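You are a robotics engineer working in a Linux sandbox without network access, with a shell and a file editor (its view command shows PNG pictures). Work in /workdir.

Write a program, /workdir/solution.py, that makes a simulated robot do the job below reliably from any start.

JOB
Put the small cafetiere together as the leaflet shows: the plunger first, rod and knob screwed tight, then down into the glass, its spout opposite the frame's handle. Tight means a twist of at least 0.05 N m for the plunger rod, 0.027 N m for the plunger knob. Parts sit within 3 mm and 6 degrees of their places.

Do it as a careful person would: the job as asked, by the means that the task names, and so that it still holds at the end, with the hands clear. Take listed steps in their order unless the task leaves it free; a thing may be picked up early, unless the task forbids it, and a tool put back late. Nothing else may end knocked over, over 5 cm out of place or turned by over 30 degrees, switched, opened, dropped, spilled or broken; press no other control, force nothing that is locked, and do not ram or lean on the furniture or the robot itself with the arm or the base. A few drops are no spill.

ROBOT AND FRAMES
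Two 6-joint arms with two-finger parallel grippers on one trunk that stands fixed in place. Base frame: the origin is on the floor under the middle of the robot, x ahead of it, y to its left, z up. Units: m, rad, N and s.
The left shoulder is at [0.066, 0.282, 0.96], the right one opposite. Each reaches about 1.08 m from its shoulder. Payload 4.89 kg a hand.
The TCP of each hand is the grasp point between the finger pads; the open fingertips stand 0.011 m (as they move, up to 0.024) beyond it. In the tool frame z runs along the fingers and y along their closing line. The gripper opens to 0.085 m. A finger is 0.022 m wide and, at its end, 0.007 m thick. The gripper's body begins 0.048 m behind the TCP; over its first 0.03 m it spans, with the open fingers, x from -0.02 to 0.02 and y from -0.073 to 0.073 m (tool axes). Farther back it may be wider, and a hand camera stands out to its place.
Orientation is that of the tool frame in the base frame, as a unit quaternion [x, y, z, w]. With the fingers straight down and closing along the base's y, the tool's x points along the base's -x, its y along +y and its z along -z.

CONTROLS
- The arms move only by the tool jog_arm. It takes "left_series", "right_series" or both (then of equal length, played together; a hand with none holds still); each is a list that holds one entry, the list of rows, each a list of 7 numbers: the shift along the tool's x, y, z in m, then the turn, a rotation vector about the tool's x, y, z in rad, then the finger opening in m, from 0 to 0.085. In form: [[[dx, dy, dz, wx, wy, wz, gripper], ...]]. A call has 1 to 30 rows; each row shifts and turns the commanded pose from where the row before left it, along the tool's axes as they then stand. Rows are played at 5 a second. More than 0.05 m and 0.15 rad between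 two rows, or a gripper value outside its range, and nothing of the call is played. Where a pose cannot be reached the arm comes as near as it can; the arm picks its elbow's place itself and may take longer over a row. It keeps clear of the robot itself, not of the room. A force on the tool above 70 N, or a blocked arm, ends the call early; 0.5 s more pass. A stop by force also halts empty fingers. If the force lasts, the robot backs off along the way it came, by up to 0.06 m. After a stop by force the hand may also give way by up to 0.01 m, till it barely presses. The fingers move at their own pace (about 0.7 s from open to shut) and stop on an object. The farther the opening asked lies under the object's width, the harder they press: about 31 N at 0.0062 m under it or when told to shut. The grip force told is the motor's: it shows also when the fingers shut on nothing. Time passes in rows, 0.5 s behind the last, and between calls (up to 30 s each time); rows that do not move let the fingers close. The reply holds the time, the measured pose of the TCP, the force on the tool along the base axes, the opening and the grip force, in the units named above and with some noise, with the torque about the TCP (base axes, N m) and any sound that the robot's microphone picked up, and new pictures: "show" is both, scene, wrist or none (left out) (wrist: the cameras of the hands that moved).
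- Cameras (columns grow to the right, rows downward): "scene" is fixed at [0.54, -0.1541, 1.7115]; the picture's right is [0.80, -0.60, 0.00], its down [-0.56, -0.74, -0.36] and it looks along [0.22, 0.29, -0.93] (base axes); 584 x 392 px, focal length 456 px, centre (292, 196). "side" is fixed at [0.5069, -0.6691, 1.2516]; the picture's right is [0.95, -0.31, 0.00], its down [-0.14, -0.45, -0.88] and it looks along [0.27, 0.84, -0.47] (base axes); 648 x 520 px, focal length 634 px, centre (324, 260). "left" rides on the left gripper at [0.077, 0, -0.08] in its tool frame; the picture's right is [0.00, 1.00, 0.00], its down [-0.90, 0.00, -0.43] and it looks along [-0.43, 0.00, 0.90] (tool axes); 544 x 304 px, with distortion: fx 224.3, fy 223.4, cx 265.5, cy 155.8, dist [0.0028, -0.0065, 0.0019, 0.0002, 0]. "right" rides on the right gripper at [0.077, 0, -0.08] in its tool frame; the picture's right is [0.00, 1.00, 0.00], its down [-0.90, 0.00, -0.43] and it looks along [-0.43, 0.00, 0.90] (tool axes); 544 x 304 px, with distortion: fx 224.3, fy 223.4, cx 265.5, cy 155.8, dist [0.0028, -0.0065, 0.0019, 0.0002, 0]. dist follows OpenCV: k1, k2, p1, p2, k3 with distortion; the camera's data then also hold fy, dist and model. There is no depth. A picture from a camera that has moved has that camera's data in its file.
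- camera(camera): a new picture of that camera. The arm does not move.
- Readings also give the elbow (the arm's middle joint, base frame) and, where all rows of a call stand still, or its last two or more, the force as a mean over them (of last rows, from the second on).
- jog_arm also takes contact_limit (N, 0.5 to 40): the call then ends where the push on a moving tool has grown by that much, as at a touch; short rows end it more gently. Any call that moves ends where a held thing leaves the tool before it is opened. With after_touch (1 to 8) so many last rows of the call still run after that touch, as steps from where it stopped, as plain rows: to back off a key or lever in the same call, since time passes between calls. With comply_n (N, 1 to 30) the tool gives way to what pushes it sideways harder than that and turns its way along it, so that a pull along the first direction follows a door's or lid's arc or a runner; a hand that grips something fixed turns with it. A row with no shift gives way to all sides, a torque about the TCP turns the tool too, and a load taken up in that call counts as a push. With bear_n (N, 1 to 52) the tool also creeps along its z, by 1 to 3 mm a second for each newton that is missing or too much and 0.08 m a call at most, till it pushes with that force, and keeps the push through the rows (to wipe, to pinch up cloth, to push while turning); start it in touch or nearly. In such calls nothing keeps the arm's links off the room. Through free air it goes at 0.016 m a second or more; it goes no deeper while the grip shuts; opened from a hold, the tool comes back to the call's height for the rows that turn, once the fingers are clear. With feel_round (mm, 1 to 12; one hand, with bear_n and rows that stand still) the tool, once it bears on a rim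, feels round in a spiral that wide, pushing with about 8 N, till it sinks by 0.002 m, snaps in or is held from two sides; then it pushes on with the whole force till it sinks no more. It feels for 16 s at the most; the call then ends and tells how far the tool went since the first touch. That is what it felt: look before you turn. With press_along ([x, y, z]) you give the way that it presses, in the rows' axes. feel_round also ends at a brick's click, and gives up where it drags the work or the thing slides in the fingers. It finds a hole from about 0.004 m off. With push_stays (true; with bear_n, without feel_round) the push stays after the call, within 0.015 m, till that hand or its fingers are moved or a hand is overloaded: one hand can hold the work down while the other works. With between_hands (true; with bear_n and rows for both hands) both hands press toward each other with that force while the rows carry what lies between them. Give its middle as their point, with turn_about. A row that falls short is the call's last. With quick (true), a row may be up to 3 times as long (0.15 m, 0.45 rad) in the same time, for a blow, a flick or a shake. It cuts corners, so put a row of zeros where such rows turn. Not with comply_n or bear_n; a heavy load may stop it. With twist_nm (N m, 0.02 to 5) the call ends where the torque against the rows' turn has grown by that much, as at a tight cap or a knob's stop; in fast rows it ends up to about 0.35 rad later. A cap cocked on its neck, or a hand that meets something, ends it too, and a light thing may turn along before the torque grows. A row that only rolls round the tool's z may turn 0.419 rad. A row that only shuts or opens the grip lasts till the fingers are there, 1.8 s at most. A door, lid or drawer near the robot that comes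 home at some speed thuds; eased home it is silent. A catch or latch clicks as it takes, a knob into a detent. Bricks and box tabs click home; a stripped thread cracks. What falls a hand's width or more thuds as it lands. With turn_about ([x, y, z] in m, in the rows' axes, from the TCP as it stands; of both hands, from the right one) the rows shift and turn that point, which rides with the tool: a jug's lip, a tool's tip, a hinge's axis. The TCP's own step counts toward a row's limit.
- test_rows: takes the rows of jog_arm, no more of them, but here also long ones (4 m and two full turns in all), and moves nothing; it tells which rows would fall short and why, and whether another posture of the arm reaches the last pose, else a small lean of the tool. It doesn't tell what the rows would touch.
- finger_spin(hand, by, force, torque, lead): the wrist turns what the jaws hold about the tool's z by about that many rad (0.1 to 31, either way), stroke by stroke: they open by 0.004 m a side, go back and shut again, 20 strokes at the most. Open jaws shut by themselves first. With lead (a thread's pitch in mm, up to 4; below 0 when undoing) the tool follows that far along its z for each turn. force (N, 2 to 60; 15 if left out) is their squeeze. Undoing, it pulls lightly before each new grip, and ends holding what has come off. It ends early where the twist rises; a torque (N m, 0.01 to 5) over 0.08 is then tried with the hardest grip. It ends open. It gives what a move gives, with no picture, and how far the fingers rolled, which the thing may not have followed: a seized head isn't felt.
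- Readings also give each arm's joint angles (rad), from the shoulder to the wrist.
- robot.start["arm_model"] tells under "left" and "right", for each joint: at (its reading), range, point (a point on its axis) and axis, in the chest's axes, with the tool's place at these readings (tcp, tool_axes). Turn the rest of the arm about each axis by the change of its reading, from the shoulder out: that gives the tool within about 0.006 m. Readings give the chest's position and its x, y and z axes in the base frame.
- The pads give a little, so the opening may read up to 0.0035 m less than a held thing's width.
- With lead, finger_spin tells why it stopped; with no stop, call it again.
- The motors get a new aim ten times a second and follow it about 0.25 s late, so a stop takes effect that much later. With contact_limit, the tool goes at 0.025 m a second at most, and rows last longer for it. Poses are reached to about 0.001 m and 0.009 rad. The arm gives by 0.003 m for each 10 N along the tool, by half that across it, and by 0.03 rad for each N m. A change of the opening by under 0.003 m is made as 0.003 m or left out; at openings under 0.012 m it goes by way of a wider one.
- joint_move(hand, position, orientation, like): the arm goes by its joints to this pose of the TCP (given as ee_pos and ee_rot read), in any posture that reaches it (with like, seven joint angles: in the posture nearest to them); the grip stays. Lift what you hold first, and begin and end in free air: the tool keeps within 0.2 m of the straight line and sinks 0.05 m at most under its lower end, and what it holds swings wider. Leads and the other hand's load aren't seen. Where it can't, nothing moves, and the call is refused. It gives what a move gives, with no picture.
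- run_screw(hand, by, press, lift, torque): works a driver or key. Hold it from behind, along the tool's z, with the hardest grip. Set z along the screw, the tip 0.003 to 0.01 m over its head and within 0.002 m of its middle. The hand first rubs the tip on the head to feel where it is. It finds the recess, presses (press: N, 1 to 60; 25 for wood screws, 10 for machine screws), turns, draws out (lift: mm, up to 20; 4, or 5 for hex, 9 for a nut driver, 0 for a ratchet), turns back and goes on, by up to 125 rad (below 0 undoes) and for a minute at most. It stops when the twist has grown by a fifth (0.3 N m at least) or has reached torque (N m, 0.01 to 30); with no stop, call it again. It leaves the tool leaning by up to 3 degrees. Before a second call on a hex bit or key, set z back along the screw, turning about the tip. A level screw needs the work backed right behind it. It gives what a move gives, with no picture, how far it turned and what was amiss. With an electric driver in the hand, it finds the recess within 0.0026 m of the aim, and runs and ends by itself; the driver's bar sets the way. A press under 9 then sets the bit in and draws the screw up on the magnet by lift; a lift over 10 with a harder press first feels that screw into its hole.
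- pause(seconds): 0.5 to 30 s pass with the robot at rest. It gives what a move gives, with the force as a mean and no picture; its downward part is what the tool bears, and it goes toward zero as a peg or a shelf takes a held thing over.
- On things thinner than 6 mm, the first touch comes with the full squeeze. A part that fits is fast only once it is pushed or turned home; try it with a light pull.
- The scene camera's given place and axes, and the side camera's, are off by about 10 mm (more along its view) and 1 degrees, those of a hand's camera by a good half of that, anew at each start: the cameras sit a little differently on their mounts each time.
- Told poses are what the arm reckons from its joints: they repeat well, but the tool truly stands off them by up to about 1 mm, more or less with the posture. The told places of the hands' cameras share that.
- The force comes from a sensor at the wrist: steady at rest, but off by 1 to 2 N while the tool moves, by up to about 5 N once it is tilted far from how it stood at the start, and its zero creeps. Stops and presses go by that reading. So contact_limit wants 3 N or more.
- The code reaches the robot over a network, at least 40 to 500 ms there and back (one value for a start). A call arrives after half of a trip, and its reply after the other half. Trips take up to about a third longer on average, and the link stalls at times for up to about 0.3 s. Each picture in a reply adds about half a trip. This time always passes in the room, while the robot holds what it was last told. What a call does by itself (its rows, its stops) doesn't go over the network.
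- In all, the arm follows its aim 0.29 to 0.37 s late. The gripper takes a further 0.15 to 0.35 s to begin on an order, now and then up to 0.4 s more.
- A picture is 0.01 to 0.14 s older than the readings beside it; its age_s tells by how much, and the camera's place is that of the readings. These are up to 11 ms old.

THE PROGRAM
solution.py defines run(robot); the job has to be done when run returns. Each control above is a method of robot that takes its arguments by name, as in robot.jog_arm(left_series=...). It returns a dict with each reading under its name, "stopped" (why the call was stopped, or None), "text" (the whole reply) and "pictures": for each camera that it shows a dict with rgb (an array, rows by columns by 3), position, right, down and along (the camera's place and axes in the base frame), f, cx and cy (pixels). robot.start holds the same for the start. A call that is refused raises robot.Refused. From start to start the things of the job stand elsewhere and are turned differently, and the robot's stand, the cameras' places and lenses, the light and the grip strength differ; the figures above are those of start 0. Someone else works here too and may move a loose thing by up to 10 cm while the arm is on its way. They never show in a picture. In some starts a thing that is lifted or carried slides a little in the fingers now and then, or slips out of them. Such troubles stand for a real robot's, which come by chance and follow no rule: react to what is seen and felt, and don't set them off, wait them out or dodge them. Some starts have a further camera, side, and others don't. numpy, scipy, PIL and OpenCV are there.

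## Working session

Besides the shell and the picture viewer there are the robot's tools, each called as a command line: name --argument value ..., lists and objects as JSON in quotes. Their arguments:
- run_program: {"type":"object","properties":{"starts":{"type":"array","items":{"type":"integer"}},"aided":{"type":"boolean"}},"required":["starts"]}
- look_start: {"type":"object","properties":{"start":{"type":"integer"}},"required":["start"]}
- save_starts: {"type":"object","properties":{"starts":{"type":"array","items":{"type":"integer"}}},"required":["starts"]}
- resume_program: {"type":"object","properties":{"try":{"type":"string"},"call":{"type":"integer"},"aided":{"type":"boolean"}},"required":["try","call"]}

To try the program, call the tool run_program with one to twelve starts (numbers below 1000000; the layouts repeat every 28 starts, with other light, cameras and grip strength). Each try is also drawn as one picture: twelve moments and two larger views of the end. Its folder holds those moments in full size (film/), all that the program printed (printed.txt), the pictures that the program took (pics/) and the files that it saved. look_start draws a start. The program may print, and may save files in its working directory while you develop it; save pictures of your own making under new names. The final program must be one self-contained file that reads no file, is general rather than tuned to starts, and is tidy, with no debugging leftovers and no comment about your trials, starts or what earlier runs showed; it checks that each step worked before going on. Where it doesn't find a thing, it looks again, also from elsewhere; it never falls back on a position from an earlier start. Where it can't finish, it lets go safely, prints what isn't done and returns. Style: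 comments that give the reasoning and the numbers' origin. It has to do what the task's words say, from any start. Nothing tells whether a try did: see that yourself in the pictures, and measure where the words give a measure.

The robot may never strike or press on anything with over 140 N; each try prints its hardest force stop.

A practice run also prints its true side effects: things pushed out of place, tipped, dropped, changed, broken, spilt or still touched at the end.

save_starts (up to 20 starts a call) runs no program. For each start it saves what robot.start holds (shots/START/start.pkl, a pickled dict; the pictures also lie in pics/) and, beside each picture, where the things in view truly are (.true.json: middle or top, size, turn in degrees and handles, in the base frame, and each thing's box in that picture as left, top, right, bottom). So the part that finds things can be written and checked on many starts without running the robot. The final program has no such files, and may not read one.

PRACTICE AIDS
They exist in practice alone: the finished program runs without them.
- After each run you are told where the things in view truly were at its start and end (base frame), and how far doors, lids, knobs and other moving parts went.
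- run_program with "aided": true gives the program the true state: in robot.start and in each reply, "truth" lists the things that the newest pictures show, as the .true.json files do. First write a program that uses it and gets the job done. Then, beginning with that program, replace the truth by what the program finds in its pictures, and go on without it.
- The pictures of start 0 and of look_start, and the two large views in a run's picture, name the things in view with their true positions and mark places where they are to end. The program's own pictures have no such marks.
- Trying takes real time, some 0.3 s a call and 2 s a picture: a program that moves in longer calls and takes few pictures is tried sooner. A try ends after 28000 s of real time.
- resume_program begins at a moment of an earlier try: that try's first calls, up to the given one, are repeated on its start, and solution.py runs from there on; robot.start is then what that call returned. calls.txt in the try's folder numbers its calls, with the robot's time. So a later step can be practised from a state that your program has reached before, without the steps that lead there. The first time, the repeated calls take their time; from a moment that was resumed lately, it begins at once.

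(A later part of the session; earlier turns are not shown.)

```bash
cd /workdir && cat src/d_arm.py src/e_plan.py
```

```text
# ---------------------------------------------------------------- the arms

DOWN = np.diag([-1.0, 1.0, -1.0])      # fingers straight down, the camera on the robot's side
ROLL = 2.9                             # the wrist rolls 3.05 either way; this much is used
STRETCH = 0.803                        # upper arm and forearm span 0.817; this keeps the elbow bent


class Pose:
    """Where a hand's TCP is and how its tool axes lie."""

    def __init__(self, tcp, tool):
        self.tcp, self.tool = np.array(tcp, float), tool

    def shifted(self, shift):
        return Pose(self.tcp + shift, self.tool)

    def swung(self, pivot, angle):
        """Turned about the vertical through the pivot; clockwise from above is negative."""
        swing = turn(UP * angle)
        return Pose(pivot + swing @ (self.tcp - pivot), swing @ self.tool)

    def world(self, points):
        return self.tcp + points @ self.tool.T


def tool_axes(heading, pitch=0.0, bank=0.0):
    """Fingers down, then pitched forward, away from the camera's side, then turned to the heading."""
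    return turn(UP * heading) @ turn([bank, -pitch, 0]) @ DOWN


@functools.lru_cache(maxsize=None)
def gripper_points(opening):
    """Points on the hand's surface, close enough together that the rod cannot slip between them."""
    points = []
    for block in gripper_blocks(opening):
        for axis in range(3):
            spacing = 0.008 if block[..., 2].min() > -0.02 else 0.013
            count = 2 + int(np.linalg.norm(np.diff(block[tuple(slice(None, None, n - 1) for n in block.shape[:3])],
                                                   axis=axis), axis=-1).max() / spacing)
            block = np.linspace(*np.moveaxis(block, axis, 0), count, axis=axis)
        outer = np.ones(block.shape[:3], bool)
        outer[1:-1, 1:-1, 1:-1] = False
        points.append(block[outer])
    return np.vstack(points)


class Hold:
    """How a part sits in a hand: its foot and its axis in the tool frame, and how far it could slide down
    there. Once it is gripped, also the opening on it, the opening that frees it, and the hand's pose then."""

    def __init__(self, thing, foot, axis, slack):
        self.thing, self.foot, self.axis, self.slack = thing, foot, unit(axis), slack
        self.width = self.wide = self.origin = None

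    def pose(self, foot, heading, axis=UP):
        """The hand's pose that has the part at this place."""
        tool = tipped(axis) @ turn(UP * heading) @ tipped(DOWN @ self.axis).T @ DOWN
        return Pose(foot - tool @ self.foot, tool)

    def part(self, pose):
        return self.thing.moved(pose.world(self.foot), pose.tool @ self.axis)

    def skin(self):
        """The part's surface in the tool frame, both as it was gripped and slid down."""
        points = self.foot + self.thing.shape.skin() @ (DOWN @ tipped(DOWN @ self.axis)).T
        return np.vstack([points, points - self.slack * self.axis])


class Arm:
    """One arm: its reach, the pose it was last told, and its readings."""

    def __init__(self, robot, name):
        self.robot, self.name, self.side = robot, name, 1 if name == "left" else -1
        self.base = np.add(robot.start["chest position"], robot.start["arm_model"][name]["point"][0])
        self.rest = Pose([0.43, 0.33 if self.side > 0 else -0.46, 1.08], DOWN)     # off the bench; a wall stands on the left
        self.read(robot.start)
        self.told, self.gap, self.hold = self.pose, min(self.opening, 0.085), None
        picture = robot.start["pictures"][name]
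        self.eye = (picture["position"] - self.pose.tcp) @ self.pose.tool
        self.eye_axes = self.pose.tool.T @ np.array([picture[k] for k in ("right", "down", "along")]).T
        self.mount = np.zeros(6)

    def read(self, reply):
        key = self.name + "_"
        self.pose = Pose(reply[key + "ee_pos"], Rotation.from_quat(reply[key + "ee_rot"]).as_matrix())
        self.force, self.opening = np.array(reply[key + "contact_force"]), reply[key + "opening"]

    def view(self, reply=None):
        """A picture of this hand's camera; a still row brings the readings that go with it."""
        reply = reply or self.robot.jog_arm(**{self.name + "_series": [self.rows([self.gap])]}, show="wrist")
        self.read(reply)
        self.picture = reply["pictures"][self.name]
        return self.preview()

    def preview(self):
        """The last picture as if taken now: it tells what a picture would hide."""
        view = View(self.picture, self)
        if self.hold:
            view.hide(self.pose.world(self.hold.skin()))
        return view

    def posture(self, pose):
        """Inverse kinematics with the link lengths of arm_model. Gives whether the pose is within
        reach, the arm's bearing, the wrist's roll and the middles of wrist and forearm."""
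        wrist = pose.tcp - 0.242 * pose.tool[:, 2]
        span = max(apart(wrist, self.base), 0.2)
        bearing = np.arctan2(*(wrist - self.base)[1::-1]) + self.side * np.arcsin(0.1333 / span)
        across = np.array([-np.sin(bearing), np.cos(bearing), 0])
        hinge = np.cross(pose.tool[:, 2], across)
        bend, hinge = np.linalg.norm(hinge), unit(hinge)      # bend 0: the wrist is singular
        roll = np.arctan2(np.cross(-hinge, pose.tool[:, 0]) @ pose.tool[:, 2], -hinge @ pose.tool[:, 0])
        inner = wrist - 0.1 * hinge
        end = inner + self.side * 0.1333 * across
        reached = 0.3 < np.linalg.norm(end - self.base) < STRETCH and abs(roll) < ROLL + 0.03 and bend > 0.55
        links = [wrist + 0.08 * pose.tool[:, 2], wrist, inner, (inner + end) / 2, end, end + 0.1 * unit(self.base - end)]
        return reached, bearing, roll, np.array(links)

    def reaches(self, *poses):
        return all(self.posture(pose)[0] for pose in poses)

    def upright(self, tcp, roll):
        """The pose with the fingers straight down and the wrist at this roll."""
        return Pose(tcp, tool_axes(self.posture(Pose(tcp, DOWN))[1] - roll))

    def height(self, pose):
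        """The height of the held part's foot at this pose."""
        return self.hold.part(pose).foot[2]

    def line(self, start, end, speed=0.045, pivot=np.zeros(3)):
        """The poses of the rows from start to end. Heading and lean change evenly, so a held part stays
        upright, and the heading goes the way round that the wrist's roll allows. The pivot, a point
        of the tool frame, moves straight."""
        ends = []
        for pose in (start, end):
            lean = tipped(-pose.tool[:, 2])
            heading = rotvec(lean.T @ pose.tool @ DOWN)[2]
            bank, pitch, _ = turn(-UP * heading) @ rotvec(lean) * (1, -1, 1)
            _, bearing, roll, _ = self.posture(pose)
            ends.append(np.array([*pose.world(pivot), bearing - roll + wrap(heading - bearing + roll), pitch, bank]))
        change = ends[1] - ends[0]
        angle = np.hypot(change[3] * (1 + 0.1 * np.abs(ends[0][4:]).sum()), np.abs(change[4:]).sum())
        count = 1 + int(max(np.linalg.norm(change[:3]) / speed, angle / 0.135))   # rows end at 0.05 m, 0.15 rad
        poses = [Pose(p[:3], tool_axes(*p[3:])) for p in np.linspace(*ends, count + 1)[1:]]
        return [pose.shifted(-pose.tool @ pivot) for pose in poses]

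    @staticmethod
    def rolls(start, angle):
        """This pose of an upright hand, and the rows that roll it from there; such a row may turn 0.419."""
        return [start.swung(start.tcp, a) for a in np.linspace(0, angle, 2 + int(abs(angle) / 0.41))]

    def rows(self, steps):
        """Rows for a list of poses and finger openings. Each row starts where the rounded
        rows before it really lead, so the rounding never adds up."""
        rows = []
        for step in steps:
            shift = spin = np.zeros(3)
            if isinstance(step, Pose):
                shift = np.round((step.tcp - self.told.tcp) @ self.told.tool, 4)
                spin = np.round(rotvec(self.told.tool.T @ step.tool), 3)
                if abs(spin[2]) > 0.15:                    # a long row may only roll
                    shift, spin = np.zeros(3), spin * UP
                self.told = Pose(self.told.world(shift), self.told.tool @ turn(spin))
            else:
                self.gap = step
            rows.append([float(v) for v in (*shift, *spin, self.gap)])
        return rows

    def play(self, steps, **options):
        """Go through the steps. Returns why the robot stopped early, or None."""
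        for first in range(0, len(steps), 30):
            reply = self.robot.jog_arm(**{self.name + "_series": [self.rows(steps[first:first + 30])]}, **options)
            self.read(reply)
            if reply["stopped"]:
                self.told = self.pose          # after a stop the robot holds the pose it got to
                return reply["stopped"]
        return None

    def go(self, *goals, **way):
        """Move through free air and come to rest; a goal is a pose or a finger opening.
        A still row at each goal keeps the lagging arm from cutting the corner."""
        steps, last = [], self.told
        for goal in goals:
            steps += self.line(last, goal, **way) + [goal] if isinstance(goal, Pose) else [goal]
            last = goal if isinstance(goal, Pose) else last
        stopped = self.play(steps)
        # The robot's own aim is never told, so rows are reckoned on from where the hand has come to rest.
        self.told = self.pose
        if not stopped and np.linalg.norm(self.pose.tcp - last.tcp) > 0.012:       # gently make up for a short move
            stopped = self.play(self.line(self.told, last) + [last], contact_limit=8)
            self.told = self.pose
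        if stopped or np.linalg.norm(self.pose.tcp - last.tcp) > 0.012:
            raise Trouble(f"the {self.name} hand did not get where it was sent ({stopped})")

    def settle(self, goal):
        """Go there, and take out the error that the readings then show, also at the far end of a held part."""
        self.go(goal, speed=0.02)
        tip = self.hold.foot if self.hold else np.zeros(3)
        if np.linalg.norm(goal.world(tip) - self.pose.world(tip)) > 0.0003:
            self.go(goal)

    def lower(self, depth, speed=0.0015, limit=3.5):
        """Go down by this much, or until something is touched; tells whether. The stop takes 0.3 s,
        and the arm gives 1 mm for about 2 N, so each mm of a row adds about 3 N to the limit."""
        return self.play(self.line(self.told, self.told.shifted(-UP * depth), speed), contact_limit=limit) is not None

    def press(self, force, zero):
        """Bear down with this force; zero is the sensor's reading in free air. Arm and pads
        give 1 mm for 2 to 4 N, so steps of 1 mm for each 3.5 N missing do not overshoot."""
        for _ in range(5):
            missing = force - (self.force[2] - zero)
            if missing < 0.8:
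                break
            self.play([self.told.shifted(-UP * min(missing / 3500, 0.003)), self.gap, self.gap])

    def ease(self):
        """The pose that takes the push off again."""
        return Pose(level(self.told.tcp, self.pose.tcp[2]), self.told.tool)

    def swing(self, pivot, angle, step, **options):
        """Turn clockwise about the vertical through the pivot; tells whether the twist stopped it."""
        count = int(np.ceil(angle / step))
        spin = np.round(-angle / count * UP @ self.told.tool, 3)
        reply = self.robot.jog_arm(**{self.name + "_series": [[[0.0, 0.0, 0.0, *map(float, spin), self.gap]] * count]},
                                   turn_about=[float(v) for v in (pivot - self.told.tcp) @ self.told.tool], **options)
        self.read(reply)
        swing = turn(self.told.tool @ spin * count)
        self.told = self.pose if reply["stopped"] else Pose(pivot + swing @ (self.told.tcp - pivot), swing @ self.told.tool)
        return bool(reply["stopped"])


# ---------------------------------------------------------------- grips and ways

class Grip:
    """How a part is taken (mm). low: the fingers' lowest corner over its foot. width: what the
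    opening then reads. wide: the opening on the way there. pitches: the leans of the hand that
    may be used, best first. deep: how far up the pads it lies, where not at their very end."""

    def __init__(self, low, width, wide, pitches, deep=0):
        self.low, self.width, self.wide, self.deep = np.array([low, width, wide, deep]) / 1000
        self.pitches = pitches
        self.shut = max(self.width - 0.007, 0.0) if self.width > 0.03 else 0.0   # 6.2 mm under: full force

    def hold(self, thing, pitch):
        axis = UP @ tool_axes(0, pitch)
        # A pitched pad is lowest at one corner, so the part goes near that corner.
        corner = 0.0 if self.deep else 0.011 * np.sign(pitch)
        touch = np.array([np.clip(0.03 * pitch, -0.007, 0.007) * (not self.deep), 0, fingertip(self.width) - self.deep])
        # The fingertips stay just over what the part lies on, also on its downhill side.
        ground = (BOARD + 0.001 if thing.bottom > BOARD - 0.004 else TABLE + 0.0006) + 0.012 * thing.lean
        low = max(self.low, ground - thing.foot[2]) + (touch[0] - corner) * axis[0]
        return Hold(thing, touch - low * axis, axis, min(thing.shape.height - self.low, 0.03))


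LEANS = (0, -0.3, 0.3, -0.55, 0.55, -0.75, 0.75, -0.95, 0.9)     # a pitched hand reaches farther
DISC = Grip(-4, 58.8, 69, (0, -0.2, 0.2, -0.4, 0.4, 0.6))
GRIPS = {
    FINE: DISC, COARSE: DISC, SPIRAL: DISC,
    ROD: Grip(102, 6, 30, (0, 0.18, -0.18, 0.35, -0.35, 0.55)),
    # With a pitch of 0.55 the rod passes the palm, and the lid can be led all the way down.
    STRAINER: Grip(17.5, 18.7, 40, (0.55, 0.7, *LEANS[:4], *LEANS[-2:])),
    DOME: Grip(15.5, 22.3, 42, (0.55, 0.7, *LEANS[:4], *LEANS[-2:])),
    KNOB: Grip(3, 24, 42, LEANS),
    # From above the pads would meet the lid; from the side they take the glass under it and over the frame.
    GLASS: Grip(103, 67, 85, (0.95, -0.95, 0.8, -0.8, 1.15), deep=13),
    FRAME: Grip(76, 75, 85, LEANS),
}
# Grips on the standing plunger. The rod's thin shaft slips in the pads at 0.05 N m, its socket holds 0.08.
SOCKET = Grip(23, 12.7, 28, (0.68, 0.6))
BY_SHAFT = Grip(120, 6, 30, LEANS)
BY_KNOB = Grip(161, 24, 42, LEANS)
HEADINGS = np.radians(np.arange(0, 360, 15))


class Planner:
    """Chooses hands, grips and ways that are within reach and clear of everything."""

    def __init__(self, arms, bench):
        self.arms, self.bench = arms, bench
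        self.tried = []                    # the grips (part, arm, heading) of this step; a retry prefers others

    def room(self, arm, pose, opening, ignore=(), load=None):
        """The least clearance of hand, arm and load at this pose; below zero where out of reach."""
        reached, _, _, links = arm.posture(pose)
        other = next(a for a in self.arms if a is not arm)     # it waits at its rest; two wrists need 0.2 between them
        if not reached or min(apart(link, other.rest.tcp) for link in links) < 0.2:
            return -1.0
        hand = gripper_points(round(opening, 3))
        # The hand's body and its camera are known only to about 6 mm; the arm's links are 0.12 thick.
        points = pose.world(hand) - UP * 0.006 * (hand[:, 2:] < -0.04)
        if load:
            points = np.vstack([points, pose.world(load.skin())])
        return min(self.bench.clearance(points, ignore).min(), self.bench.clearance(links - 0.04 * UP).min() - 0.06)

    def above(self, pose, height, load=None):
        """The pose, raised until hand and load are over this height."""
        points = np.vstack([gripper_points(0.03), *([load.skin()] if load else [])])
        return pose.shifted(UP * max(height - pose.world(points)[:, 2].min(), 0))

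    def aloft(self, pose, load=None):
        """The pose, raised over every part, so that it is safe even if one has been moved."""
        tops = [t.top for name, t in self.bench.things.items() if not load or name != load.thing.name]
        return self.above(pose, max(tops) + 0.015, load)

    def costs(self, arm, hold, grip, place, ignore, swing=0.0, load=None):
        """For each heading, how awkward it is to have the part at this place (inf: impossible).
        swing is how far the hand must be able to turn clockwise from there."""
        costs = np.full(len(HEADINGS), np.inf)
        for i, heading in enumerate(HEADINGS):
            pose = hold.pose(place.foot, heading, place.axis)
            if arm.reaches(self.aloft(pose, load).shifted(0.005 * UP)):
                room = self.room(arm, pose, grip.wide, ignore)
                if room > 0.004:
                    costs[i] = 0.03 / min(room, 0.03) + 0.1 * abs(arm.posture(pose)[2])
        turns = int(np.ceil(swing / HEADINGS[1]))
        return np.max([np.roll(costs, k) for k in range(turns + 1)], axis=0)

    def transfer(self, thing, grip, target, onto=None, swing=0.0):
        """The best arm, hold and two headings to take the thing and bring it to the target.
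        If the target has a bearing, the thing is turned as near to it as the arm allows. None if there are none."""
        best, least = None, np.inf
        for arm, (rank, pitch) in itertools.product(self.arms, enumerate(grip.pitches)):
            if 0.5 * rank + 2 > least:
                continue
            hold = grip.hold(thing, pitch)
            take = self.costs(arm, hold, grip, thing, [thing.name], swing if target is thing else 0, hold)
            put = take if target is thing else self.costs(arm, hold, grip, target, [thing.name, onto], swing, hold)
            change = HEADINGS - HEADINGS[:, None]
            if target is not thing and target.bearing is not None:
                miss = np.maximum(np.abs(wrap(thing.bearing + change - target.bearing)) - HEADINGS[1] / 2, 0)
                extra = 6 * (miss > 0) + 12 * miss
                put = np.max([put, np.roll(put, 1), np.roll(put, -1)], axis=0)     # room to trim the heading
                if apart(thing.foot, target.foot) < 0.01:          # turned on the spot, through all the headings between
                    for (i, j), angle in np.ndenumerate(wrap(change)):
                        between = np.linspace(0, angle, len(HEADINGS)) / HEADINGS[1]
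                        extra[i, j] += take[(i + between.round().astype(int)) % len(HEADINGS)].max()
            else:
                extra = 0.1 * np.abs(wrap(change))
            if thing.bearing is not None:      # no finger is to come within 30 degrees of the handle, better none of the spout
                take = np.where(np.abs(np.sin(HEADINGS - thing.bearing)) > 0.87, take + (np.inf if thing.handled else 12), take)
            for name, used, heading in self.tried:
                take = take + (name == thing.name and used is arm) * (np.abs(wrap(HEADINGS - heading)) < 0.5)
            total = take[:, None] + put + extra + 0.5 * rank + 0.5 * apart(arm.told.tcp, thing.foot)
            for i, j in zip(*np.unravel_index(np.argsort(total, axis=None)[:40], total.shape)):
                ends = hold.pose(thing.foot, HEADINGS[i], thing.axis), hold.pose(target.foot, HEADINGS[j], target.axis)
                if total[i, j] < least and self.way(arm, *ends, hold) and self.way(arm, arm.told, ends[0]):
                    best, least = (arm, hold, HEADINGS[i], HEADINGS[j]), total[i, j]
        return best

    def way(self, arm, start, goal, load=None):
        """Poses that lead the hand straight up, across over all the parts, and down to the goal; None if none do."""
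        first, last = self.aloft(start, load), self.aloft(goal, load)
        while not arm.reaches(first) and first.tcp[2] > start.tcp[2]:
            first = first.shifted(-0.005 * UP)
        ignore = [load.thing.name] if load else []
        for back in (0, 0.1, 0.2):         # nearer to the robot there is room to turn the hand
            drawn = [p.shifted(back * unit(level(arm.base - p.tcp, 0)) + 0.01 * UP) for p in (first, last) if back]
            way = [first, *drawn, last]
            if all(self.room(arm, pose, max(arm.gap, 0.04), ignore, load) > 0.004
                   for a, b in zip(way, way[1:]) for pose in arm.line(a, b)):
                return [*way, goal]
        return None

    def route(self, arm, goal):
        """The way from where the hand is, less the poses that would not move it."""
        if not (way := self.way(arm, arm.told, goal, arm.hold)):
            raise Trouble(f"the {arm.name} hand has no clear way")
        return [pose for pose, before in zip(way, [arm.told, *way])
                if np.linalg.norm(pose.tcp - before.tcp) + np.abs(pose.tool - before.tool).sum() > 1e-3]

    def viewpoint(self, arm, pose, thing):
        """The pose near this one, and as high, from which the camera sees most of the thing."""
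        view = arm.preview()
        seen = thing.moved(view.tcp + view.tool @ ((thing.foot - pose.tcp) @ pose.tool), view.tool @ (thing.axis @ pose.tool))
        ahead = unit(np.cross(pose.tool[:, 1], UP))
        shifts = [a * ahead + b * np.cross(UP, ahead) for a in np.arange(-0.21, 0.061, 0.03) for b in (0, -0.05, 0.05, -0.1, 0.1)]
        shares = np.array([view.share(seen, view.tool @ (shift @ pose.tool)) for shift in shifts])
        merits = shares + 0.5 * (shares > 0.4) - 3 * np.linalg.norm(shifts, axis=1)
        ignore = [arm.hold.thing.name] if arm.hold else []
        for i in np.argsort(merits)[::-1]:
            spot = pose.shifted(shifts[i])
            passes = spot, self.aloft(spot, arm.hold), pose.shifted(shifts[i] / 2)
            if all(self.room(arm, p, arm.gap, ignore, arm.hold) > 0.012 for p in passes) and self.way(arm, arm.told, spot, arm.hold):
                return spot
        return pose

    def free_spots(self, thing):
        """Up to ten places for the thing, 0.035 apart, with room all round and within reach; the best first."""
        spots = GRID[::4, ::4].reshape(-1, 3) + UP * TABLE
        spots = np.vstack([level(thing.foot, TABLE), spots[(spots[:, 0] < 0.95) & (np.abs(spots[:, 1]) < 0.5)]])
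        size = 0.085 if thing.name == FRAME else max(thing.shape.radius, 0.03)
        near, far = np.sort([np.hypot(*(spots - arm.base).T[:2]) for arm in self.arms], axis=0)
        low, high = (self.bench.clearance(spots + UP * z, [thing.name]) for z in (0.001, 0.07))
        inside = spots[:, 0] - self.bench.front
        # An upright hand reaches 0.87 from its shoulder's axis at the knob's height, a pitched one 0.97.
        merit = np.minimum(low - size, 0.04) + 0.5 * np.minimum(high, 0.13) + 0.5 * np.minimum(inside, 0.1) - (near > 0.86)
        if thing.name == CROSS:                # both hands work on it, and leaving it where it is saves a move
            merit -= 0.5 * np.maximum(far - 0.86, 0) + (far > 0.96)
            merit[0] += 0.025 * (thing.foot[2] < TABLE + 0.001)
        else:
            merit -= 0.5 * np.linalg.norm(spots - spots[0], axis=1)
        merit[np.minimum(low, inside - 0.005) < size + 0.018] = -np.inf
        best = []
        while len(best) < 10 and np.isfinite(merit.max()):
            best.append(spots[merit.argmax()])
            merit[np.linalg.norm(spots - best[-1], axis=1) < 0.035] = -np.inf
        return best
```

```bash
cd /workdir && sed -n 1,300p src/f_job.py
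```

```text
# ---------------------------------------------------------------- the job

# Survey stops: the left hand, the right hand, the opening. The pads hide another part of the picture at each.
SURVEY = [((0.70, 0.35), (0.70, -0.02), 0.085), ((0.70, 0.15), (0.70, -0.25), 0.06),
          ((0.85, 0.15), (0.85, -0.25), 0.02), ((0.85, 0.35), (0.81, -0.02), 0.04)]
# Offsets (mm) to try when a part lands on its post instead of over it; the holes have about 1 mm of play.
PECKS = [(0, 0)] + [(r * np.cos(a), r * np.sin(a)) for r, n in ((1.1, 6), (2.2, 10)) for a in 2 * np.pi * np.arange(n) / n]
FOUND = 0.28                   # a part's outline gets a support of 0.35 and more, bare bench and clutter under 0.25
THREAD = 46.0                  # both threads are 5 mm long at a pitch of 0.8 mm: 39 rad, and up to a turn to catch
TIGHT = 0.06                   # N m: over both the rod's 0.05 and the knob's 0.027
SWING = 0.75                   # the turn for tightening: the twist builds up within 0.3 rad


class Job:
    def __init__(self, robot):
        self.robot = robot
        self.arms = [Arm(robot, "left"), Arm(robot, "right")]
        self.bench = Bench()
        self.planner = Planner(self.arms, self.bench)
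        self.fitted = []                   # the parts that are in their places; the cross plate stands for the plunger
        self.unsure = None                 # the part that is on its way there, but has not been seen there
        self.turned = {ROD: 0.0, KNOB: 0.0}
        self.fresh = False                 # whether the present step began with a survey

    @property
    def things(self):
        return self.bench.things

    @property
    def framed(self):
        return GLASS in self.fitted

    def shape(self, name):
        """A part's shape with all that has been put on it or into it."""
        if name == CROSS:
            return built([part for part in self.fitted if part in SEATS])
        return FILLED if name == GLASS and CROSS in self.fitted else SHAPES[name]

    def grip(self, name):
        """How to carry a part as it now is."""
        if name != CROSS:
            return GRIPS[name]
        if ROD in self.fitted:
            return BY_KNOB if KNOB in self.fitted else BY_SHAFT
        return Grip(1000 * SEATS[[FINE, COARSE, SPIRAL, ROD][len(self.fitted)]] + 3, 5, 22, LEANS)      # by the stud

    # ------------------------------------------------------------ looking

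    def tour(self, nudge):
        """Pictures of the whole bench from both hands, which go round it side by side."""
        views = [[], []]
        for *spots, gap in SURVEY:
            goals = [Pose([x + nudge, y - nudge, 1.0], DOWN) for x, y in spots]
            lines = [arm.line(arm.told, goal) for arm, goal in zip(self.arms, goals)]
            count = max(5, *map(len, lines)) + 2
            for first in range(0, count, 30):
                series = {}
                for arm, line in zip(self.arms, lines):
                    arm.gap = gap
                    series[arm.name + "_series"] = [arm.rows((line + line[-1:] * count)[first:min(first + 30, count)])]
                reply = self.robot.jog_arm(**series, show="wrist")
            for arm, own in zip(self.arms, views):
                own.append(arm.view(reply))
                arm.told = arm.pose if reply["stopped"] else arm.told
        return views

    def find(self, survey):
        """All that stands on the bench by itself, and the names of the parts that were not found."""
        # The plainest parts are looked for first, which leaves fewer places for the faint ones.
        names = [n for n in (FINE, COARSE, FRAME, KNOB, STRAINER, CROSS, SPIRAL, ROD, DOME)
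                 if n not in self.fitted and not (n == FRAME and self.framed)] + [GLASS]
        found = {}
        for name in sorted(names, key=lambda n: (self.shape(n) is SHAPES[n]) + 2 * (n == self.unsure)):
            near = None if self.shape(name) is SHAPES[name] else self.things[name].foot
            lift = FRAME_FLOOR * self.framed
            if thing := self.bench.find(name, self.shape(name), survey, found.values(), near, lift, name == self.unsure):
                found[name] = thing
        return found, [name for name in names if name not in found]

    def survey(self):
        """Find every part that is still loose; look again from other places while one is missing."""
        for arm in self.arms if self.things else ():
            self.park(arm)
        for nudge in (0, -0.04, -0.08):
            left, right = self.tour(nudge)
            if self.bench.bare is None:
                calibrate(left), calibrate(right)
            survey = Survey(left + right)
            self.bench.chart(survey)
            found, missing = self.find(survey)
            if missing and self.unsure:        # then that part may be in its place after all
                self.fitted.append(self.unsure)
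                found, others = self.find(survey)
                if others or not self.sits(self.unsure, found, survey.views):
                    self.fitted.pop()
                else:
                    missing = []
            self.note('survey', missing, *[f'{n[:9]}{n[10:11]}{self.err(t)}{t.support:.2f}' for n, t in found.items()])  #DEV
            # One that is not in hand may lie hidden under a fallen one; it is looked for again in its turn.
            if not missing or nudge == -0.08 and self.unsure not in missing and all(name in self.things for name in missing):
                self.adopt({name: self.things[name] for name in missing} | found, survey.views)
                return
        raise Trouble("cannot find the " + ", the ".join(missing))

    def adopt(self, found, views):
        """Go on with the parts as a survey found them. A glass that has not moved keeps its
        bearing: that was measured from nearer, or before the plunger hid half of the scale."""
        glass = found[GLASS]
        if self.framed or self.things and apart(glass.foot, self.things[GLASS].foot) < 0.01:
            glass.bearing = self.things[GLASS].bearing
        else:
            glass.bearing = mark(glass, [under_lid(glass, view) for view in views])[0]
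        found[FRAME] = self.things[FRAME].moved(level(glass.foot, TABLE)) if self.framed else with_handle(found[FRAME], views)
        self.bench.things, self.unsure, self.fresh = found, None, True
        self.bench.mark_strange()
        self.bearings()  #DEV

    def measure(self, name, views, spread):
        """Fit a part anew in these views."""
        before, view = self.things[name], views[0]
        thing = locate(before, views, spread)
        shift = apart(thing.foot, before.foot)
        self.note('look', name, 'moved', ((thing.foot - before.foot) * 1e3).round(1), 'sup', round(thing.support, 2), 'share', round(views[0].outline(thing)[3], 2), 'err', self.err(thing))  #DEV
        # From a hand on its side a rim's distance cannot be told, only whether the part is still there.
        flat = name in (GLASS, FRAME) and view.tool[2, 2] > -0.7
        if flat and view.outline(before)[3] < 0.3:
            return
        # A faint outline will do right where the part was.
        if thing.support < FOUND * (0.5 if flat else np.clip(shift / 0.012, 0.5, 1)) or flat and shift > 0.012:
            raise Trouble(f"the {name} is not where it was")
        if not flat:
            self.things[name] = thing

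    def look(self, arm, name, spread):
        """Measure a part from where the hand is. Returns the view."""
        view = arm.view()
        if arm.hold:
            self.check_hold(arm)
        self.measure(name, [view], spread)
        return view

    def face(self, name, angle=0.0):
        """A view of the glass or the frame, this far round from its spout or handle, or as near as the arm reaches."""
        foot, side = self.things[name].foot, turn(UP * (self.things[name].bearing + angle))
        arm, other = sorted(self.arms, key=lambda a: apart(a.base, foot))
        self.park(other)
        for out in (0.04, 0.01, -0.03):
            spot = foot + out * side[:, 0]
            spot += max(apart(spot, arm.base) - 0.85, 0) * unit(level(arm.base - spot, 0))
            roll = arm.posture(Pose(spot, side @ tool_axes(np.pi)))[2]
            pose = self.planner.aloft(arm.upright(spot, np.clip(roll, -ROLL, ROLL)))
            if self.planner.room(arm, pose, arm.gap) > 0.012 and self.planner.way(arm, arm.told, pose):
                arm.go(*self.planner.route(arm, pose))
                break
        return arm.view()

    def refine(self, name, bearing):
        """Take in a new bearing of spout or handle. Old and new are good to about 1 degree each, so
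        where they agree the middle is best; a difference of over 4 degrees is a real turn."""
        change = wrap(bearing - self.things[name].bearing)
        self.things[name].bearing += change * (1 if abs(change) > 0.07 else 0.5)
        self.note('   refine', name, round(np.degrees(bearing) % 360, 1), round(np.degrees(change), 1))  #DEV

    def spout_miss(self):
        """How far the glass has yet to turn. Where the arm cannot get in front of the
        spout, its last bearing stands, with the turns that the glass has had since."""
        for angle in (0, 1, -1, 2, -2, 3):
            view = self.face(GLASS, angle)
            self.measure(GLASS, [view], 0.02)
            glass = self.things[GLASS]
            if (bearing := spout_bearing(glass, view)) is not None:
                self.refine(GLASS, bearing)
            if bearing is not None or angle == 0 and not in_front(view, glass, glass.bearing):
                break
        if self.framed:
            self.things[FRAME].foot = level(glass.foot, TABLE)
            if (bearing := handle_bearing(self.things[FRAME], glass, self.face(FRAME))) is not None:
                self.refine(FRAME, bearing)
        self.bearings()  #DEV
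        return wrap(self.things[FRAME].bearing + np.pi - glass.bearing)

    def look_round(self, view, name):
        """Someone may have moved one of the part's neighbours, perhaps into the hand's way."""
        for other in self.things.values():
            held = any(arm.hold and arm.hold.thing.name == other.name for arm in self.arms)
            if not held and 0.02 < apart(other.foot, self.things[name].foot) < 0.25 and view.outline(other)[3] > 0.7:
                support = locate(other, [view], 0.006).support
                self.note('      neighbour', other.name, round(view.outline(other)[3], 2), round(support, 2))  #DEV
                if support < 0.6 * FOUND:
                    raise Trouble(f"the {other.name} is not where it was")

    def sits(self, name, things, views):
        """Does this part show in its place?"""
        if name == GLASS:
            return apart(things[GLASS].foot, self.things[FRAME].foot) < 0.01
        part = Thing(DOME, things[GLASS].foot + LID * UP) if name == CROSS else Thing(name, things[CROSS].foot + SEATS[name] * UP)
        self.note('   sits', name, round(locate(part, views, 0.003).support, 2))  #DEV
        return locate(part, views, 0.003).support > FOUND

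    def check_hold(self, arm):
        """Is the part still in the fingers?"""
        if arm.opening < arm.hold.width - 0.002:
            name, arm.hold = arm.hold.thing.name, None
            raise Trouble(f"the {name} slipped out of the fingers")
        self.inhand(arm)  #DEV

    # ------------------------------------------------------------ moving

    def park(self, arm):
        """Out of the other hand's way, and away from the bench."""
        if np.linalg.norm(arm.told.tcp - arm.rest.tcp) > 0.02:
            arm.go(*self.planner.route(arm, arm.rest))

    def visit(self, arm, name, pose_at):
        """Bring the hand close over a part, looking at it first from aloft, then from near.
        pose_at gives the hand's working pose for the part as it was last seen."""
        self.park(next(other for other in self.arms if other is not arm))
        thing = self.things[name]
        arm.go(*self.planner.route(arm, self.planner.viewpoint(arm, self.planner.aloft(pose_at(thing), arm.hold), thing)))
        view = self.look(arm, name, 0.02)
        if not self.fresh:
            self.look_round(view, name)
        thing = self.things[name]
        near = self.planner.viewpoint(arm, self.planner.above(pose_at(thing), thing.top + 0.015, arm.hold), thing)
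        arm.go(Pose(level(near.tcp, max(near.tcp[2], arm.told.tcp[2])), near.tool), near)
        self.look(arm, name, 0.003)
        pose = pose_at(self.things[name])
        arm.settle(Pose(level(pose.tcp, arm.told.tcp[2]), pose.tool))
        return self.things[name]

    def grasp(self, arm, hold, heading, grip):
        """Look at the part, go down round it and shut the fingers. Returns the force sensor's zero there."""
        name, arm.gap = hold.thing.name, grip.wide
        self.planner.tried.append((name, arm, heading))
        thing = hold.thing = self.visit(arm, name, lambda t: hold.pose(t.foot, heading, t.axis))
        pose = hold.pose(thing.foot, heading, thing.axis)
        if arm.lower(arm.told.tcp[2] - pose.tcp[2] - 0.002, speed=0.005, limit=7):
            raise Trouble(f"the fingers met something on their way down to the {name}")
        arm.told = arm.pose
        arm.go(pose)
        zero = arm.force[2]
        arm.go(grip.shut)
        hold.width, hold.origin, hold.wide = arm.opening, arm.told, grip.wide
        if abs(hold.width - grip.width) > 0.0035:
            arm.go(grip.wide)
            raise Trouble(f"the fingers shut to {hold.width:.4f} m at the {name}, which is {grip.width:.4f} m wide")
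        return zero

    def lift(self, move, grip):
        """Pick a part up as planned."""
        arm, hold, here, _ = move
        self.note('take', hold.thing.name, arm.name, 'pitch', round(np.arcsin(-hold.axis[0]), 2), np.degrees(move[2:]).round())  #DEV
        self.grasp(arm, hold, here, grip)
        arm.hold = hold
        self.held(arm)  #DEV
        arm.go(arm.told.shifted(0.02 * UP), speed=0.01)
        foot = hold.thing.foot
        if np.isclose(foot[2], PEGS):          # the peg is a post with a thin pin on it
            self.bench.pegs += [(*foot[:2], 0.0125, PEGS), (*foot[:2], 0.004, PEGS + 0.015)]
        elif np.isclose(foot[2], HOLE):
            self.bench.hole = foot

    def shift(self, name, spots):
        """Carry a part to the first of these spots on the bench that a hand can bring it to; tells whether."""
        thing, grip = self.things[name], self.grip(name)
        for spot in spots:
            if apart(spot, thing.foot) < 0.02 and thing.foot[2] < TABLE + 0.001:
                return True
            if move := self.planner.transfer(thing, grip, Thing(name, spot)):
                self.note('shift', name, spot)  #DEV
                arm, hold, here, there = move
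                self.lift(move, grip)
                self.put_down(arm, hold.pose(spot, there))
                self.things[name] = Thing(name, spot, UP, thing.bearing and thing.bearing + there - here, thing.shape)
                self.draw_back(arm, name)
                return True
        return False

    def helps(self, name, spot, wish):
        """Would the wished move be possible if this part stood at that spot?"""
        thing = self.things[name]
        self.things[name] = thing.moved(spot, UP)
        move, self.things[name] = wish(), thing
        return move is not None

    def plan(self, name, grip, onto, height=0.0, swing=0.0):
        """Plan the move that brings a part to this height over the foot of another; onto itself, just a grip.
        Where it is hemmed in at either end, one of the parts there is first shifted to make room."""
        def wish():
            part, base = self.things[name], self.things[onto]
            target = Thing(name, base.foot + height * UP, bearing=base.bearing + np.pi if base.handled else None)
            return self.planner.transfer(part, grip, part if name == onto else target, onto, swing)

        def distance(other):
            return min(apart(self.things[other].foot, self.things[end].foot) for end in (name, onto)) + 0.1 * (other == FRAME)

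        move = wish()
        for other in sorted(set(self.things) - {FINE, COARSE, SPIRAL, ROD}, key=distance):      # those belong on the rack
```

```bash
cd /workdir && sed -n 300,600p src/f_job.py; cat dev/log.py; cat tools/build.py
```

```text
        for other in sorted(set(self.things) - {FINE, COARSE, SPIRAL, ROD}, key=distance):      # those belong on the rack
            if not move and not self.framed and distance(other) < 0.4:
                spots = self.planner.free_spots(self.things[other])
                if self.shift(other, (spot for spot in spots if self.helps(other, spot, wish))):
                    move = wish()
        if not move:
            raise Trouble(f"no hand can get at the {name}")
        return move

    def take(self, name, onto, height, swing=0.0):
        """Pick a part up so that it can be brought onto another. Returns the arm and its headings here and there."""
        grip = self.grip(name)
        move = arm, _, here, there = self.plan(name, grip, onto, height, swing)
        self.unsure = name
        self.lift(move, grip)
        return arm, here, there

    def release(self, arm):
        """Open the fingers where they are; gives the part as it was left."""
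        part, wide, arm.hold = arm.hold.part(arm.pose), arm.hold.wide, None
        arm.go(arm.ease(), wide)
        return part

    def put_down(self, arm, pose):
        """Set the held part down where it would stand at this pose, and let it go."""
        drop = arm.hold.slack + 0.008
        arm.go(*self.planner.route(arm, pose.shifted(drop * UP)))
        arm.lower(drop + 0.001, speed=0.002)
        self.release(arm)

    def let_go(self):
        """Put down what a hand still holds, where it was picked up, and open fingers that grip."""
        for arm in self.arms:
            if arm.hold and arm.opening > arm.hold.width - 0.002:
                self.put_down(arm, arm.hold.origin)
            arm.hold = None
            if arm.gap < arm.opening - 0.002:
                arm.go(arm.ease(), min(arm.opening + 0.012, 0.085))

    def offer(self, arm, heading, onto, mouth=0.0):
        """Bring the held part close over another one; its hole begins mouth above its foot.
        Returns where its foot is when the two first meet."""
        def meeting(base):
            return level(base.foot, base.top - mouth)

        hold, point = arm.hold, meeting(self.visit(arm, onto, lambda t: arm.hold.pose(meeting(t), heading)))
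        if arm.lower(arm.height(arm.told) - point[2] - 0.007, speed=0.003, limit=5):
            self.check_hold(arm)
            slid = arm.height(arm.pose) - point[2]             # they met early, so it has slid in the fingers
            self.note('slid', round(slid * 1e3, 1))  #DEV
            if slid > hold.slack + 0.012:
                raise Trouble(f"the {hold.thing.name} met something on its way down")
            hold.foot, hold.slack = hold.foot - slid * hold.axis, max(hold.slack - slid, 0)
            hold.origin = hold.origin.shifted(slid * UP)
            arm.go(arm.told.shifted(0.009 * UP))
        return point

    def touch(self, arm, heading, aim, clear, depth):
        """Bring the held part clear over the aim, and feel it down until it touches or is depth
        under it. Returns how far under the aim it got, and whether it touched."""
        if (rise := aim[2] + clear - arm.height(arm.told)) > 0.003:
            arm.go(arm.told.shifted(rise * UP), speed=0.02)
        arm.settle(arm.hold.pose(aim + UP * clear, heading))
        touched = arm.lower(arm.height(arm.pose) - aim[2] + depth)
        if arm.opening < arm.hold.width - 0.002:
            self.check_hold(arm)
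        self.note('peck', np.round(aim * 1e3, 1), 'sunk', round((aim[2] - arm.height(arm.pose)) * 1e3, 1), touched)  #DEV
        return aim[2] - arm.height(arm.pose), touched

    def peck(self, arm, heading, meeting, depth, spacing=0.001, threaded=False):
        """Feel the held part down by depth past the meeting point, trying round it while it lands on top.
        If it has slid a little in the fingers, a spot that is clearly deeper than another counts as well.
        A threaded part must be stopped at that depth. Returns the meeting point at which it went on."""
        name, sunk = arm.hold.thing.name, {}
        for offset in [*PECKS, None]:
            if sunk and max(sunk.values()) > min(sunk.values()) + 0.6 * depth or offset is None:
                offset = max(sunk, key=sunk.get)
            aim = meeting + spacing * np.array([*offset, 0])
            clear = 0.007 - min([0, *sunk.values()])           # enough to get a threaded part off its post again
            sunk[offset], touched = self.touch(arm, heading, aim, clear, depth + 0.0045 * threaded)
            if threaded and not touched and sunk[offset] > depth + 0.003:
                raise Trouble(f"the {name} went down beside its thread")
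            if sunk[offset] > min(depth - 0.0017, min(sunk.values()) + 0.6 * depth):
                return aim
            # Perhaps it had slid, and is on after all. Then the thread has caught and the plunger comes
            # along, so it is stopped at the same height even 18 mm aside, where it would be in the air.
            aside = aim + 0.018 * unit(np.cross(arm.told.tool[:, 1], UP))
            if threaded and self.touch(arm, heading, aside, 0.007 - min(sunk[offset], 0), sunk[offset] + 0.003)[0] < sunk[offset] + 0.0015:
                self.touch(arm, heading, aim, 0.007 - min(sunk[offset], 0), sunk[offset] + 0.003)
                return aim
        raise Trouble(f"the {name} does not go on")

    def sink(self, arm, floor):
        """Lower the held part, which its post or shell guides, to this height. Returns how far it stays over it."""
        for limit in (5, 9):               # it may rub a little on its way
            if arm.height(arm.pose) > floor + 0.008:
                arm.lower(arm.height(arm.pose) - floor - 0.007, speed=0.005, limit=limit)
        arm.lower(arm.height(arm.pose) - floor + 0.002)
        self.note('sank to', round((arm.height(arm.pose) - floor) * 1e3, 1), 'err', self.err(arm.hold.part(arm.pose)))  #DEV
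        return arm.height(arm.pose) - floor

    def draw_back(self, arm, name):
        """Draw the open hand up and see that the part stands as it should. Returns the view."""
        thing = self.things[name]
        over = self.planner.above(arm.told, thing.top + 0.03)
        arm.go(over, self.planner.viewpoint(arm, over, thing), speed=0.03)
        return self.look(arm, name, 0.006)

    def leave_on(self, arm, onto):
        """Let the held part go, and see that it sits in its place."""
        name = self.release(arm).name
        del self.things[name]
        self.things[onto].shape = FILLED if onto == GLASS else built([*self.fitted, name])
        view = self.draw_back(arm, onto)
        if not self.sits(name, self.things, [view]):
            raise Trouble(f"the {name} is not in its place")
        self.fitted.append(name)
        self.unsure = None

    # ------------------------------------------------------------ the steps

    def place_cross(self):
        """The plunger is built on the cross plate, so that must lie where the hands can work, best
        where a hand will later get at the rod's socket."""
        def socket():
            stack = Thing(CROSS, self.things[CROSS].foot, shape=built([FINE, COARSE, SPIRAL, ROD]))
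            return self.planner.transfer(stack, SOCKET, stack, swing=SWING)

        spots = self.planner.free_spots(self.things[CROSS])
        if not self.shift(CROSS, itertools.chain((spot for spot in spots if self.helps(CROSS, spot, socket)), spots)):
            self.plan(CROSS, self.grip(CROSS), CROSS)          # makes room round it, for the next try
            raise Trouble("the cross plate cannot be laid out")

    def slide_on(self, name):
        """Put a disc on the stud, or a lid on the rod."""
        arm, _, heading = self.take(name, CROSS, SEATS[name] + 0.005)
        meeting = self.offer(arm, heading, CROSS, 0.010 if name == DOME else 0)      # the dome is hollow
        stack = self.things[CROSS]
        seat = stack.foot[2] + SEATS[name]
        if GRIPS[name] is DISC:
            # The fingertips stand 4 mm under a disc, so it is let go 5 mm over its seat.
            self.peck(arm, heading, meeting, meeting[2] - seat - 0.005)
        else:
            meeting = self.peck(arm, heading, meeting, 0.006)
            self.peck(arm, heading, meeting - 0.012 * UP, 0.008, spacing=0.0005)     # the shoulder under the thread
            # Where the rod would meet the palm, the lid is let go with 55 mm of it through the hub.
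            self.sink(arm, seat + 0.003 if arm.hold.axis[0] < -0.5 else stack.top - 0.053 - SHAPES[name].height)
        self.leave_on(arm, CROSS)

    def start_thread(self, name):
        """Set the rod on the stud or the knob on the rod, and give it a first turn so that it stands."""
        arm, _, heading = self.take(name, CROSS, SEATS[name] + 0.005, swing=1.0)
        meeting = self.offer(arm, heading, CROSS)
        zero = arm.force[2]
        self.peck(arm, heading, meeting, 0.0042, threaded=True)        # the thread begins 4.2 mm inside either part
        arm.press(6, zero)
        arm.swing(arm.hold.part(arm.told).foot, 1.0, 0.1)
        self.turned[name] = 1.0
        self.leave_on(arm, CROSS)

    def run_down(self, name):
        """Spin the rod or the knob down its thread, stroke by stroke. A light push keeps the plate from turning
        along; once the part has seated, the plate slips on the bench, so turns to spare do no harm.
        Returns the arm, which still grips, and the force sensor's zero."""
        grip = GRIPS[name]
        upright = Grip(1000 * (SEATS[name] + grip.low) + 5, 1000 * grip.width, 1000 * grip.wide, (0,))
        arm, hold, heading, _ = self.plan(CROSS, upright, CROSS, swing=2 * ROLL - 3 * HEADINGS[1])
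        zero = self.grasp(arm, hold, heading, upright)
        goal = max(THREAD, self.turned[name] + 9)
        while self.turned[name] < goal:
            pushed, stroke = arm.told.shifted(-0.004 * UP), ROLL - arm.posture(arm.told)[2]
            if stopped := arm.play(arm.rolls(pushed, -stroke)):
                raise Trouble(f"the hand was stopped ({stopped})")
            self.turned[name] += stroke
            self.note('stroke', round(self.turned[name], 1), 'z', arm.pose.tcp[2], 'F', round(arm.force[2] - zero, 1), self.robot.truth.get(name, {}).get('centre'), self.robot.truth.get(name, {}).get('yaw'), self.robot.truth.get(CROSS, {}).get('yaw'))  #DEV
            back = 2 * ROLL if self.turned[name] < goal else ROLL
            arm.play([arm.ease(), grip.width + 0.008, *arm.rolls(arm.ease(), back)[1:], 0.0])
            if abs(arm.opening - hold.width) > 0.003:
                raise Trouble(f"the {name} is no longer between the fingers")
        return arm, zero

    def screw(self, name):
        """Run the rod or the knob down, then turn slowly until the wrist feels the twist, and a little on. The push
        holds the plate by about 0.008 N m for each N; beyond that it slips, so no thread can be stripped."""
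        arm, zero = self.run_down(name)
        pivot, grip = arm.told.tcp, GRIPS[name]
        if name == ROD:
            arm.go(grip.wide)
            self.draw_back(arm, CROSS)
            grip = SOCKET
            arm, hold, heading, _ = self.plan(CROSS, grip, CROSS, swing=SWING)
            zero = self.grasp(arm, hold, heading, grip)
            pivot = hold.part(arm.told).foot
        force = 10.5 if self.turned[name] < THREAD + 8 else 12.5       # harder on a second try
        arm.press(force, zero)
        if not arm.swing(pivot, SWING - 0.3, 0.05, twist_nm=TIGHT):
            raise Trouble(f"the {name} turns without getting tight")
        arm.press(force, zero)                 # a stop takes the push off
        arm.swing(pivot, 0.3, 0.06)
        self.note('tight', name, force, self.robot.truth.get(name, {}).get('yaw'), self.robot.truth.get(ROD, {}).get('yaw'), self.robot.truth.get(CROSS, {}).get('yaw'))  #DEV
        arm.go(arm.ease(), grip.wide)
        self.draw_back(arm, CROSS)

    def plunge(self):
        """Carry the plunger by its knob and lower it to the glass's floor; the lids stay behind on the rim."""
        arm, _, heading = self.take(CROSS, GLASS, GLASS_FLOOR)
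        self.peck(arm, heading, self.offer(arm, heading, GLASS), 0.012, spacing=0.0015)
        if self.sink(arm, self.things[GLASS].foot[2] + GLASS_FLOOR) > arm.hold.slack:
            raise Trouble("the plunger sticks in the glass")
        self.leave_on(arm, GLASS)

    def frame_glass(self):
        """Set the glass into the frame. Where the arm cannot turn it far enough
        in one go, it takes a new grip there and turns it on."""
        if not self.framed:
            views = [self.face(FRAME, angle) for angle in (-2.1, 0, 2.1)]
            self.measure(FRAME, views, 0.02)
            self.things[FRAME] = with_handle(self.things[FRAME], views)
        for _ in range(6):
            miss = self.spout_miss()
            self.note('glass miss', round(np.degrees(miss), 1), self.framed)  #DEV
            if self.framed and abs(miss) < np.radians(2.5):    # 6 are allowed, and two bearings are in it
                return
            arm, here, there = self.take(GLASS, FRAME, FRAME_FLOOR)
            there += np.clip(wrap(here + miss - there), -HEADINGS[1], HEADINGS[1])
            if self.framed:
                arm.go(arm.hold.pose(arm.hold.part(arm.told).foot, there), pivot=arm.hold.foot)
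            else:
                self.peck(arm, there, self.offer(arm, there, FRAME), 0.012, spacing=0.0012)
            if not 0 < self.sink(arm, TABLE + FRAME_FLOOR / 2) < arm.hold.slack:
                raise Trouble("the glass does not come to stand on the frame's floor")
            glass = self.release(arm)
            self.things[GLASS] = Thing(GLASS, level(glass.foot, TABLE + FRAME_FLOOR), UP, glass.bearing + there - here, FILLED)
            self.fitted, self.unsure, self.planner.tried = self.fitted + [GLASS] * (not self.framed), None, []
        raise Trouble("the spout does not come opposite the handle")

    def steps(self):
        """Each step: its text, its action, and a test of whether it has been done after all."""
        def put(name, action):
            return f"put the {name} on", lambda: action(name), lambda: name in self.fitted

        def screw(name):
            return f"screw the {name} tight", lambda: self.screw(name), lambda: False

        return [("lay the cross plate out", self.place_cross, lambda: False),
                put(FINE, self.slide_on), put(COARSE, self.slide_on), put(SPIRAL, self.slide_on),
                put(ROD, self.start_thread), screw(ROD), put(STRAINER, self.slide_on), put(DOME, self.slide_on),
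                put(KNOB, self.start_thread), screw(KNOB),
                ("lower the plunger into the glass", self.plunge, lambda: CROSS in self.fitted),
                ("set the glass into the frame, spout opposite the handle", self.frame_glass, lambda: False)]

    def work(self):
        """Go through the steps. After any trouble put down, look at everything afresh and try
        that step again, up to five times. Returns the steps that are not done."""
        steps, failures = self.steps(), 0
        while steps and failures < 5:
            text, action, done = steps[0]
            try:
                if failures or not self.things:
                    self.let_go()
                    self.survey()
                elif self.extra(text): self.survey()  #DEV
                self.note('STEP', text)  #DEV
                if not done():
                    action()
                steps, failures, self.fresh, self.planner.tried = steps[1:], 0, False, []
            except (Trouble, self.robot.Refused) as trouble:
                print(f"Could not {text}: {trouble}.")
                self.note('TROUBLE', trouble)  #DEV
                failures += 1
        if not steps and self.extra('end'): self.survey()  #DEV
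        return [text for text, _, _ in steps]


def run(robot):
    job = Job(robot)
    left = job.work()
    try:
        job.let_go()
        for arm in job.arms if job.things else ():
            job.park(arm)
    except (Trouble, robot.Refused) as trouble:
        print(f"Could not draw the hands back: {trouble}.")
    print("Not done: " + "; ".join(left) + "." if left else "The cafetiere is together.")

# ---- development only: log every call, keep every reply with pictures
import pickle, time, sys, traceback
class Spy:
    def __init__(s, robot):
        s.r = robot; s.start = robot.start; s.Refused = robot.Refused; s.n = 0; s.f = open('log.txt', 'w'); s.t = 0; s.T0 = time.time(); s.truth = {}
        s.keep(robot.start)
    def keep(s, r):
        s.t = r.get('time', s.t)
        for t in r.get('truth') or []: s.truth[t['name']] = t
        if r.get('pictures'):
            d = dict(r); d['pictures'] = {k: v for k, v in r['pictures'].items() if k in ('left', 'right')}
            pickle.dump(d, open(f'v{s.n:03d}.pkl', 'wb'))
    def note(s, *a):
        print(f'[{s.n} t{s.t:.0f} w{time.time()-s.T0:.0f}]', *a, file=s.f, flush=True)
    def __getattr__(s, name):
        def call(**k):
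            s.n += 1
            r = getattr(s.r, name)(**k); s.keep(r)
            hs = [h for h in ('left', 'right') if h + '_series' in k]
            opts = {a: b for a, b in k.items() if 'series' not in a}
            s.note('   ', name, opts, *[f"{h[0]} n{len(k.get(h+'_series',[[]])[0])} p{r[h+'_ee_pos']} F{r[h+'_contact_force']} Tz{r[h+'_wrist_torque'][2]} op{r[h+'_opening']} q7 {r[h+'_joint angles'][6]}" for h in hs], (r.get('stopped') or '')[:260], {a: b for a, b in r.items() if 'sound' in a} or '')
            return r
        return call
def _err(self, t):
    T = self.robot.truth.get(t.name)
    if not T: return None
    c = np.array(T['centre'][:2], float)
    if t.name == FRAME: c -= 0.023 * np.array([np.cos(np.radians(T['yaw'])), np.sin(np.radians(T['yaw']))])
    return (np.r_[t.foot[:2] - c, t.foot[2] - T['foot_top_z'][0]] * 1e3).round(1)
Job.err = _err
def _note(self, *a):
    self.robot.note(*a)
    if a[0] == 'TROUBLE':
        self.troubles = getattr(self, 'troubles', 0) + 1
        if self.troubles > 7: raise KeyError('too many troubles')
Job.note = _note
def _extra(self, text):
    if not hasattr(self, 'rng'): self.rng = np.random.default_rng(int(self.robot.start['pictures']['left']['rgb'].sum()))
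    return EXTRA and (text == 'end' or text.startswith('set the glass') or self.rng.random() < 0.2)
EXTRA = False
Job.extra = _extra
def _inhand(self, arm):
    v = View(arm.picture, arm); t = arm.hold.part(arm.pose); x, y, z = v.tool.T; touch = v.tcp + z * (fingertip(v.opening) - 0.005); o = np.zeros(3)
    fr = np.array([np.r_[0.003 * x, o], np.r_[0.003 * z, o], np.r_[0.0003 * y, o], 0.08 * np.r_[np.cross(y, t.foot - touch), y], 0.01 * np.r_[np.cross(x, t.foot - touch), x]])
    g = fit(t, [v], fr)
    self.note('   inhand', t.name, round(g.support, 2), ((g.foot - t.foot) * 1e3).round(1), round(np.cross(t.axis, g.axis) @ y, 3), 'err', self.err(t), 'tilt', self.robot.truth.get(t.name, {}).get('tilt'), 'op', arm.opening)
Job.inhand = _inhand
def _held(self, arm):
    arm.view(); self.note('held err', self.err(arm.hold.part(arm.pose))); self.inhand(arm)
Job.held = _held
def _bearings(self):
    T = self.robot.truth
    self.note('   bearings', *[f"{n[10:]} {np.degrees(self.things[n].bearing) % 360:.1f} true {(T.get(n, {}).get('yaw', np.nan) + 180 * (n == GLASS)) % 360} {self.err(self.things[n])}" for n in (GLASS, FRAME)])
Job.bearings = _bearings
_read = Arm.read
def _rd(self, reply):
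    _read(self, reply)
    if hasattr(self, 'told') and not reply.get('stopped'):
        a = rotvec(self.told.tool.T @ self.pose.tool); d = self.pose.tcp - self.told.tcp
        if np.linalg.norm(a) > 0.012 or np.hypot(*d[:2]) > 0.003: self.robot.note('      drift', (d * 1e3).round(1), a.round(3))
Arm.read = _rd
_run = run
def run(robot):
    spy = Spy(robot)
    try: _run(spy)
    except Exception:
        spy.note(traceback.format_exc()); print('CRASH', traceback.format_exc().splitlines()[-1])
import glob,sys
mode=sys.argv[1] if len(sys.argv)>1 else 'dev'
s=''.join(open(f).read() for f in sorted(glob.glob('/workdir/src/[a-y]_*.py')))
if mode=='final': s=''.join(l for l in s.splitlines(True) if not l.rstrip().endswith('#DEV'))
else: s+=open('/workdir/dev/log.py').read()+''.join(open(f).read() for f in sys.argv[2:])
open('/workdir/solution.py','w').write(s); compile(s,'solution.py','exec'); print(mode,s.count('\n'),'lines')
```

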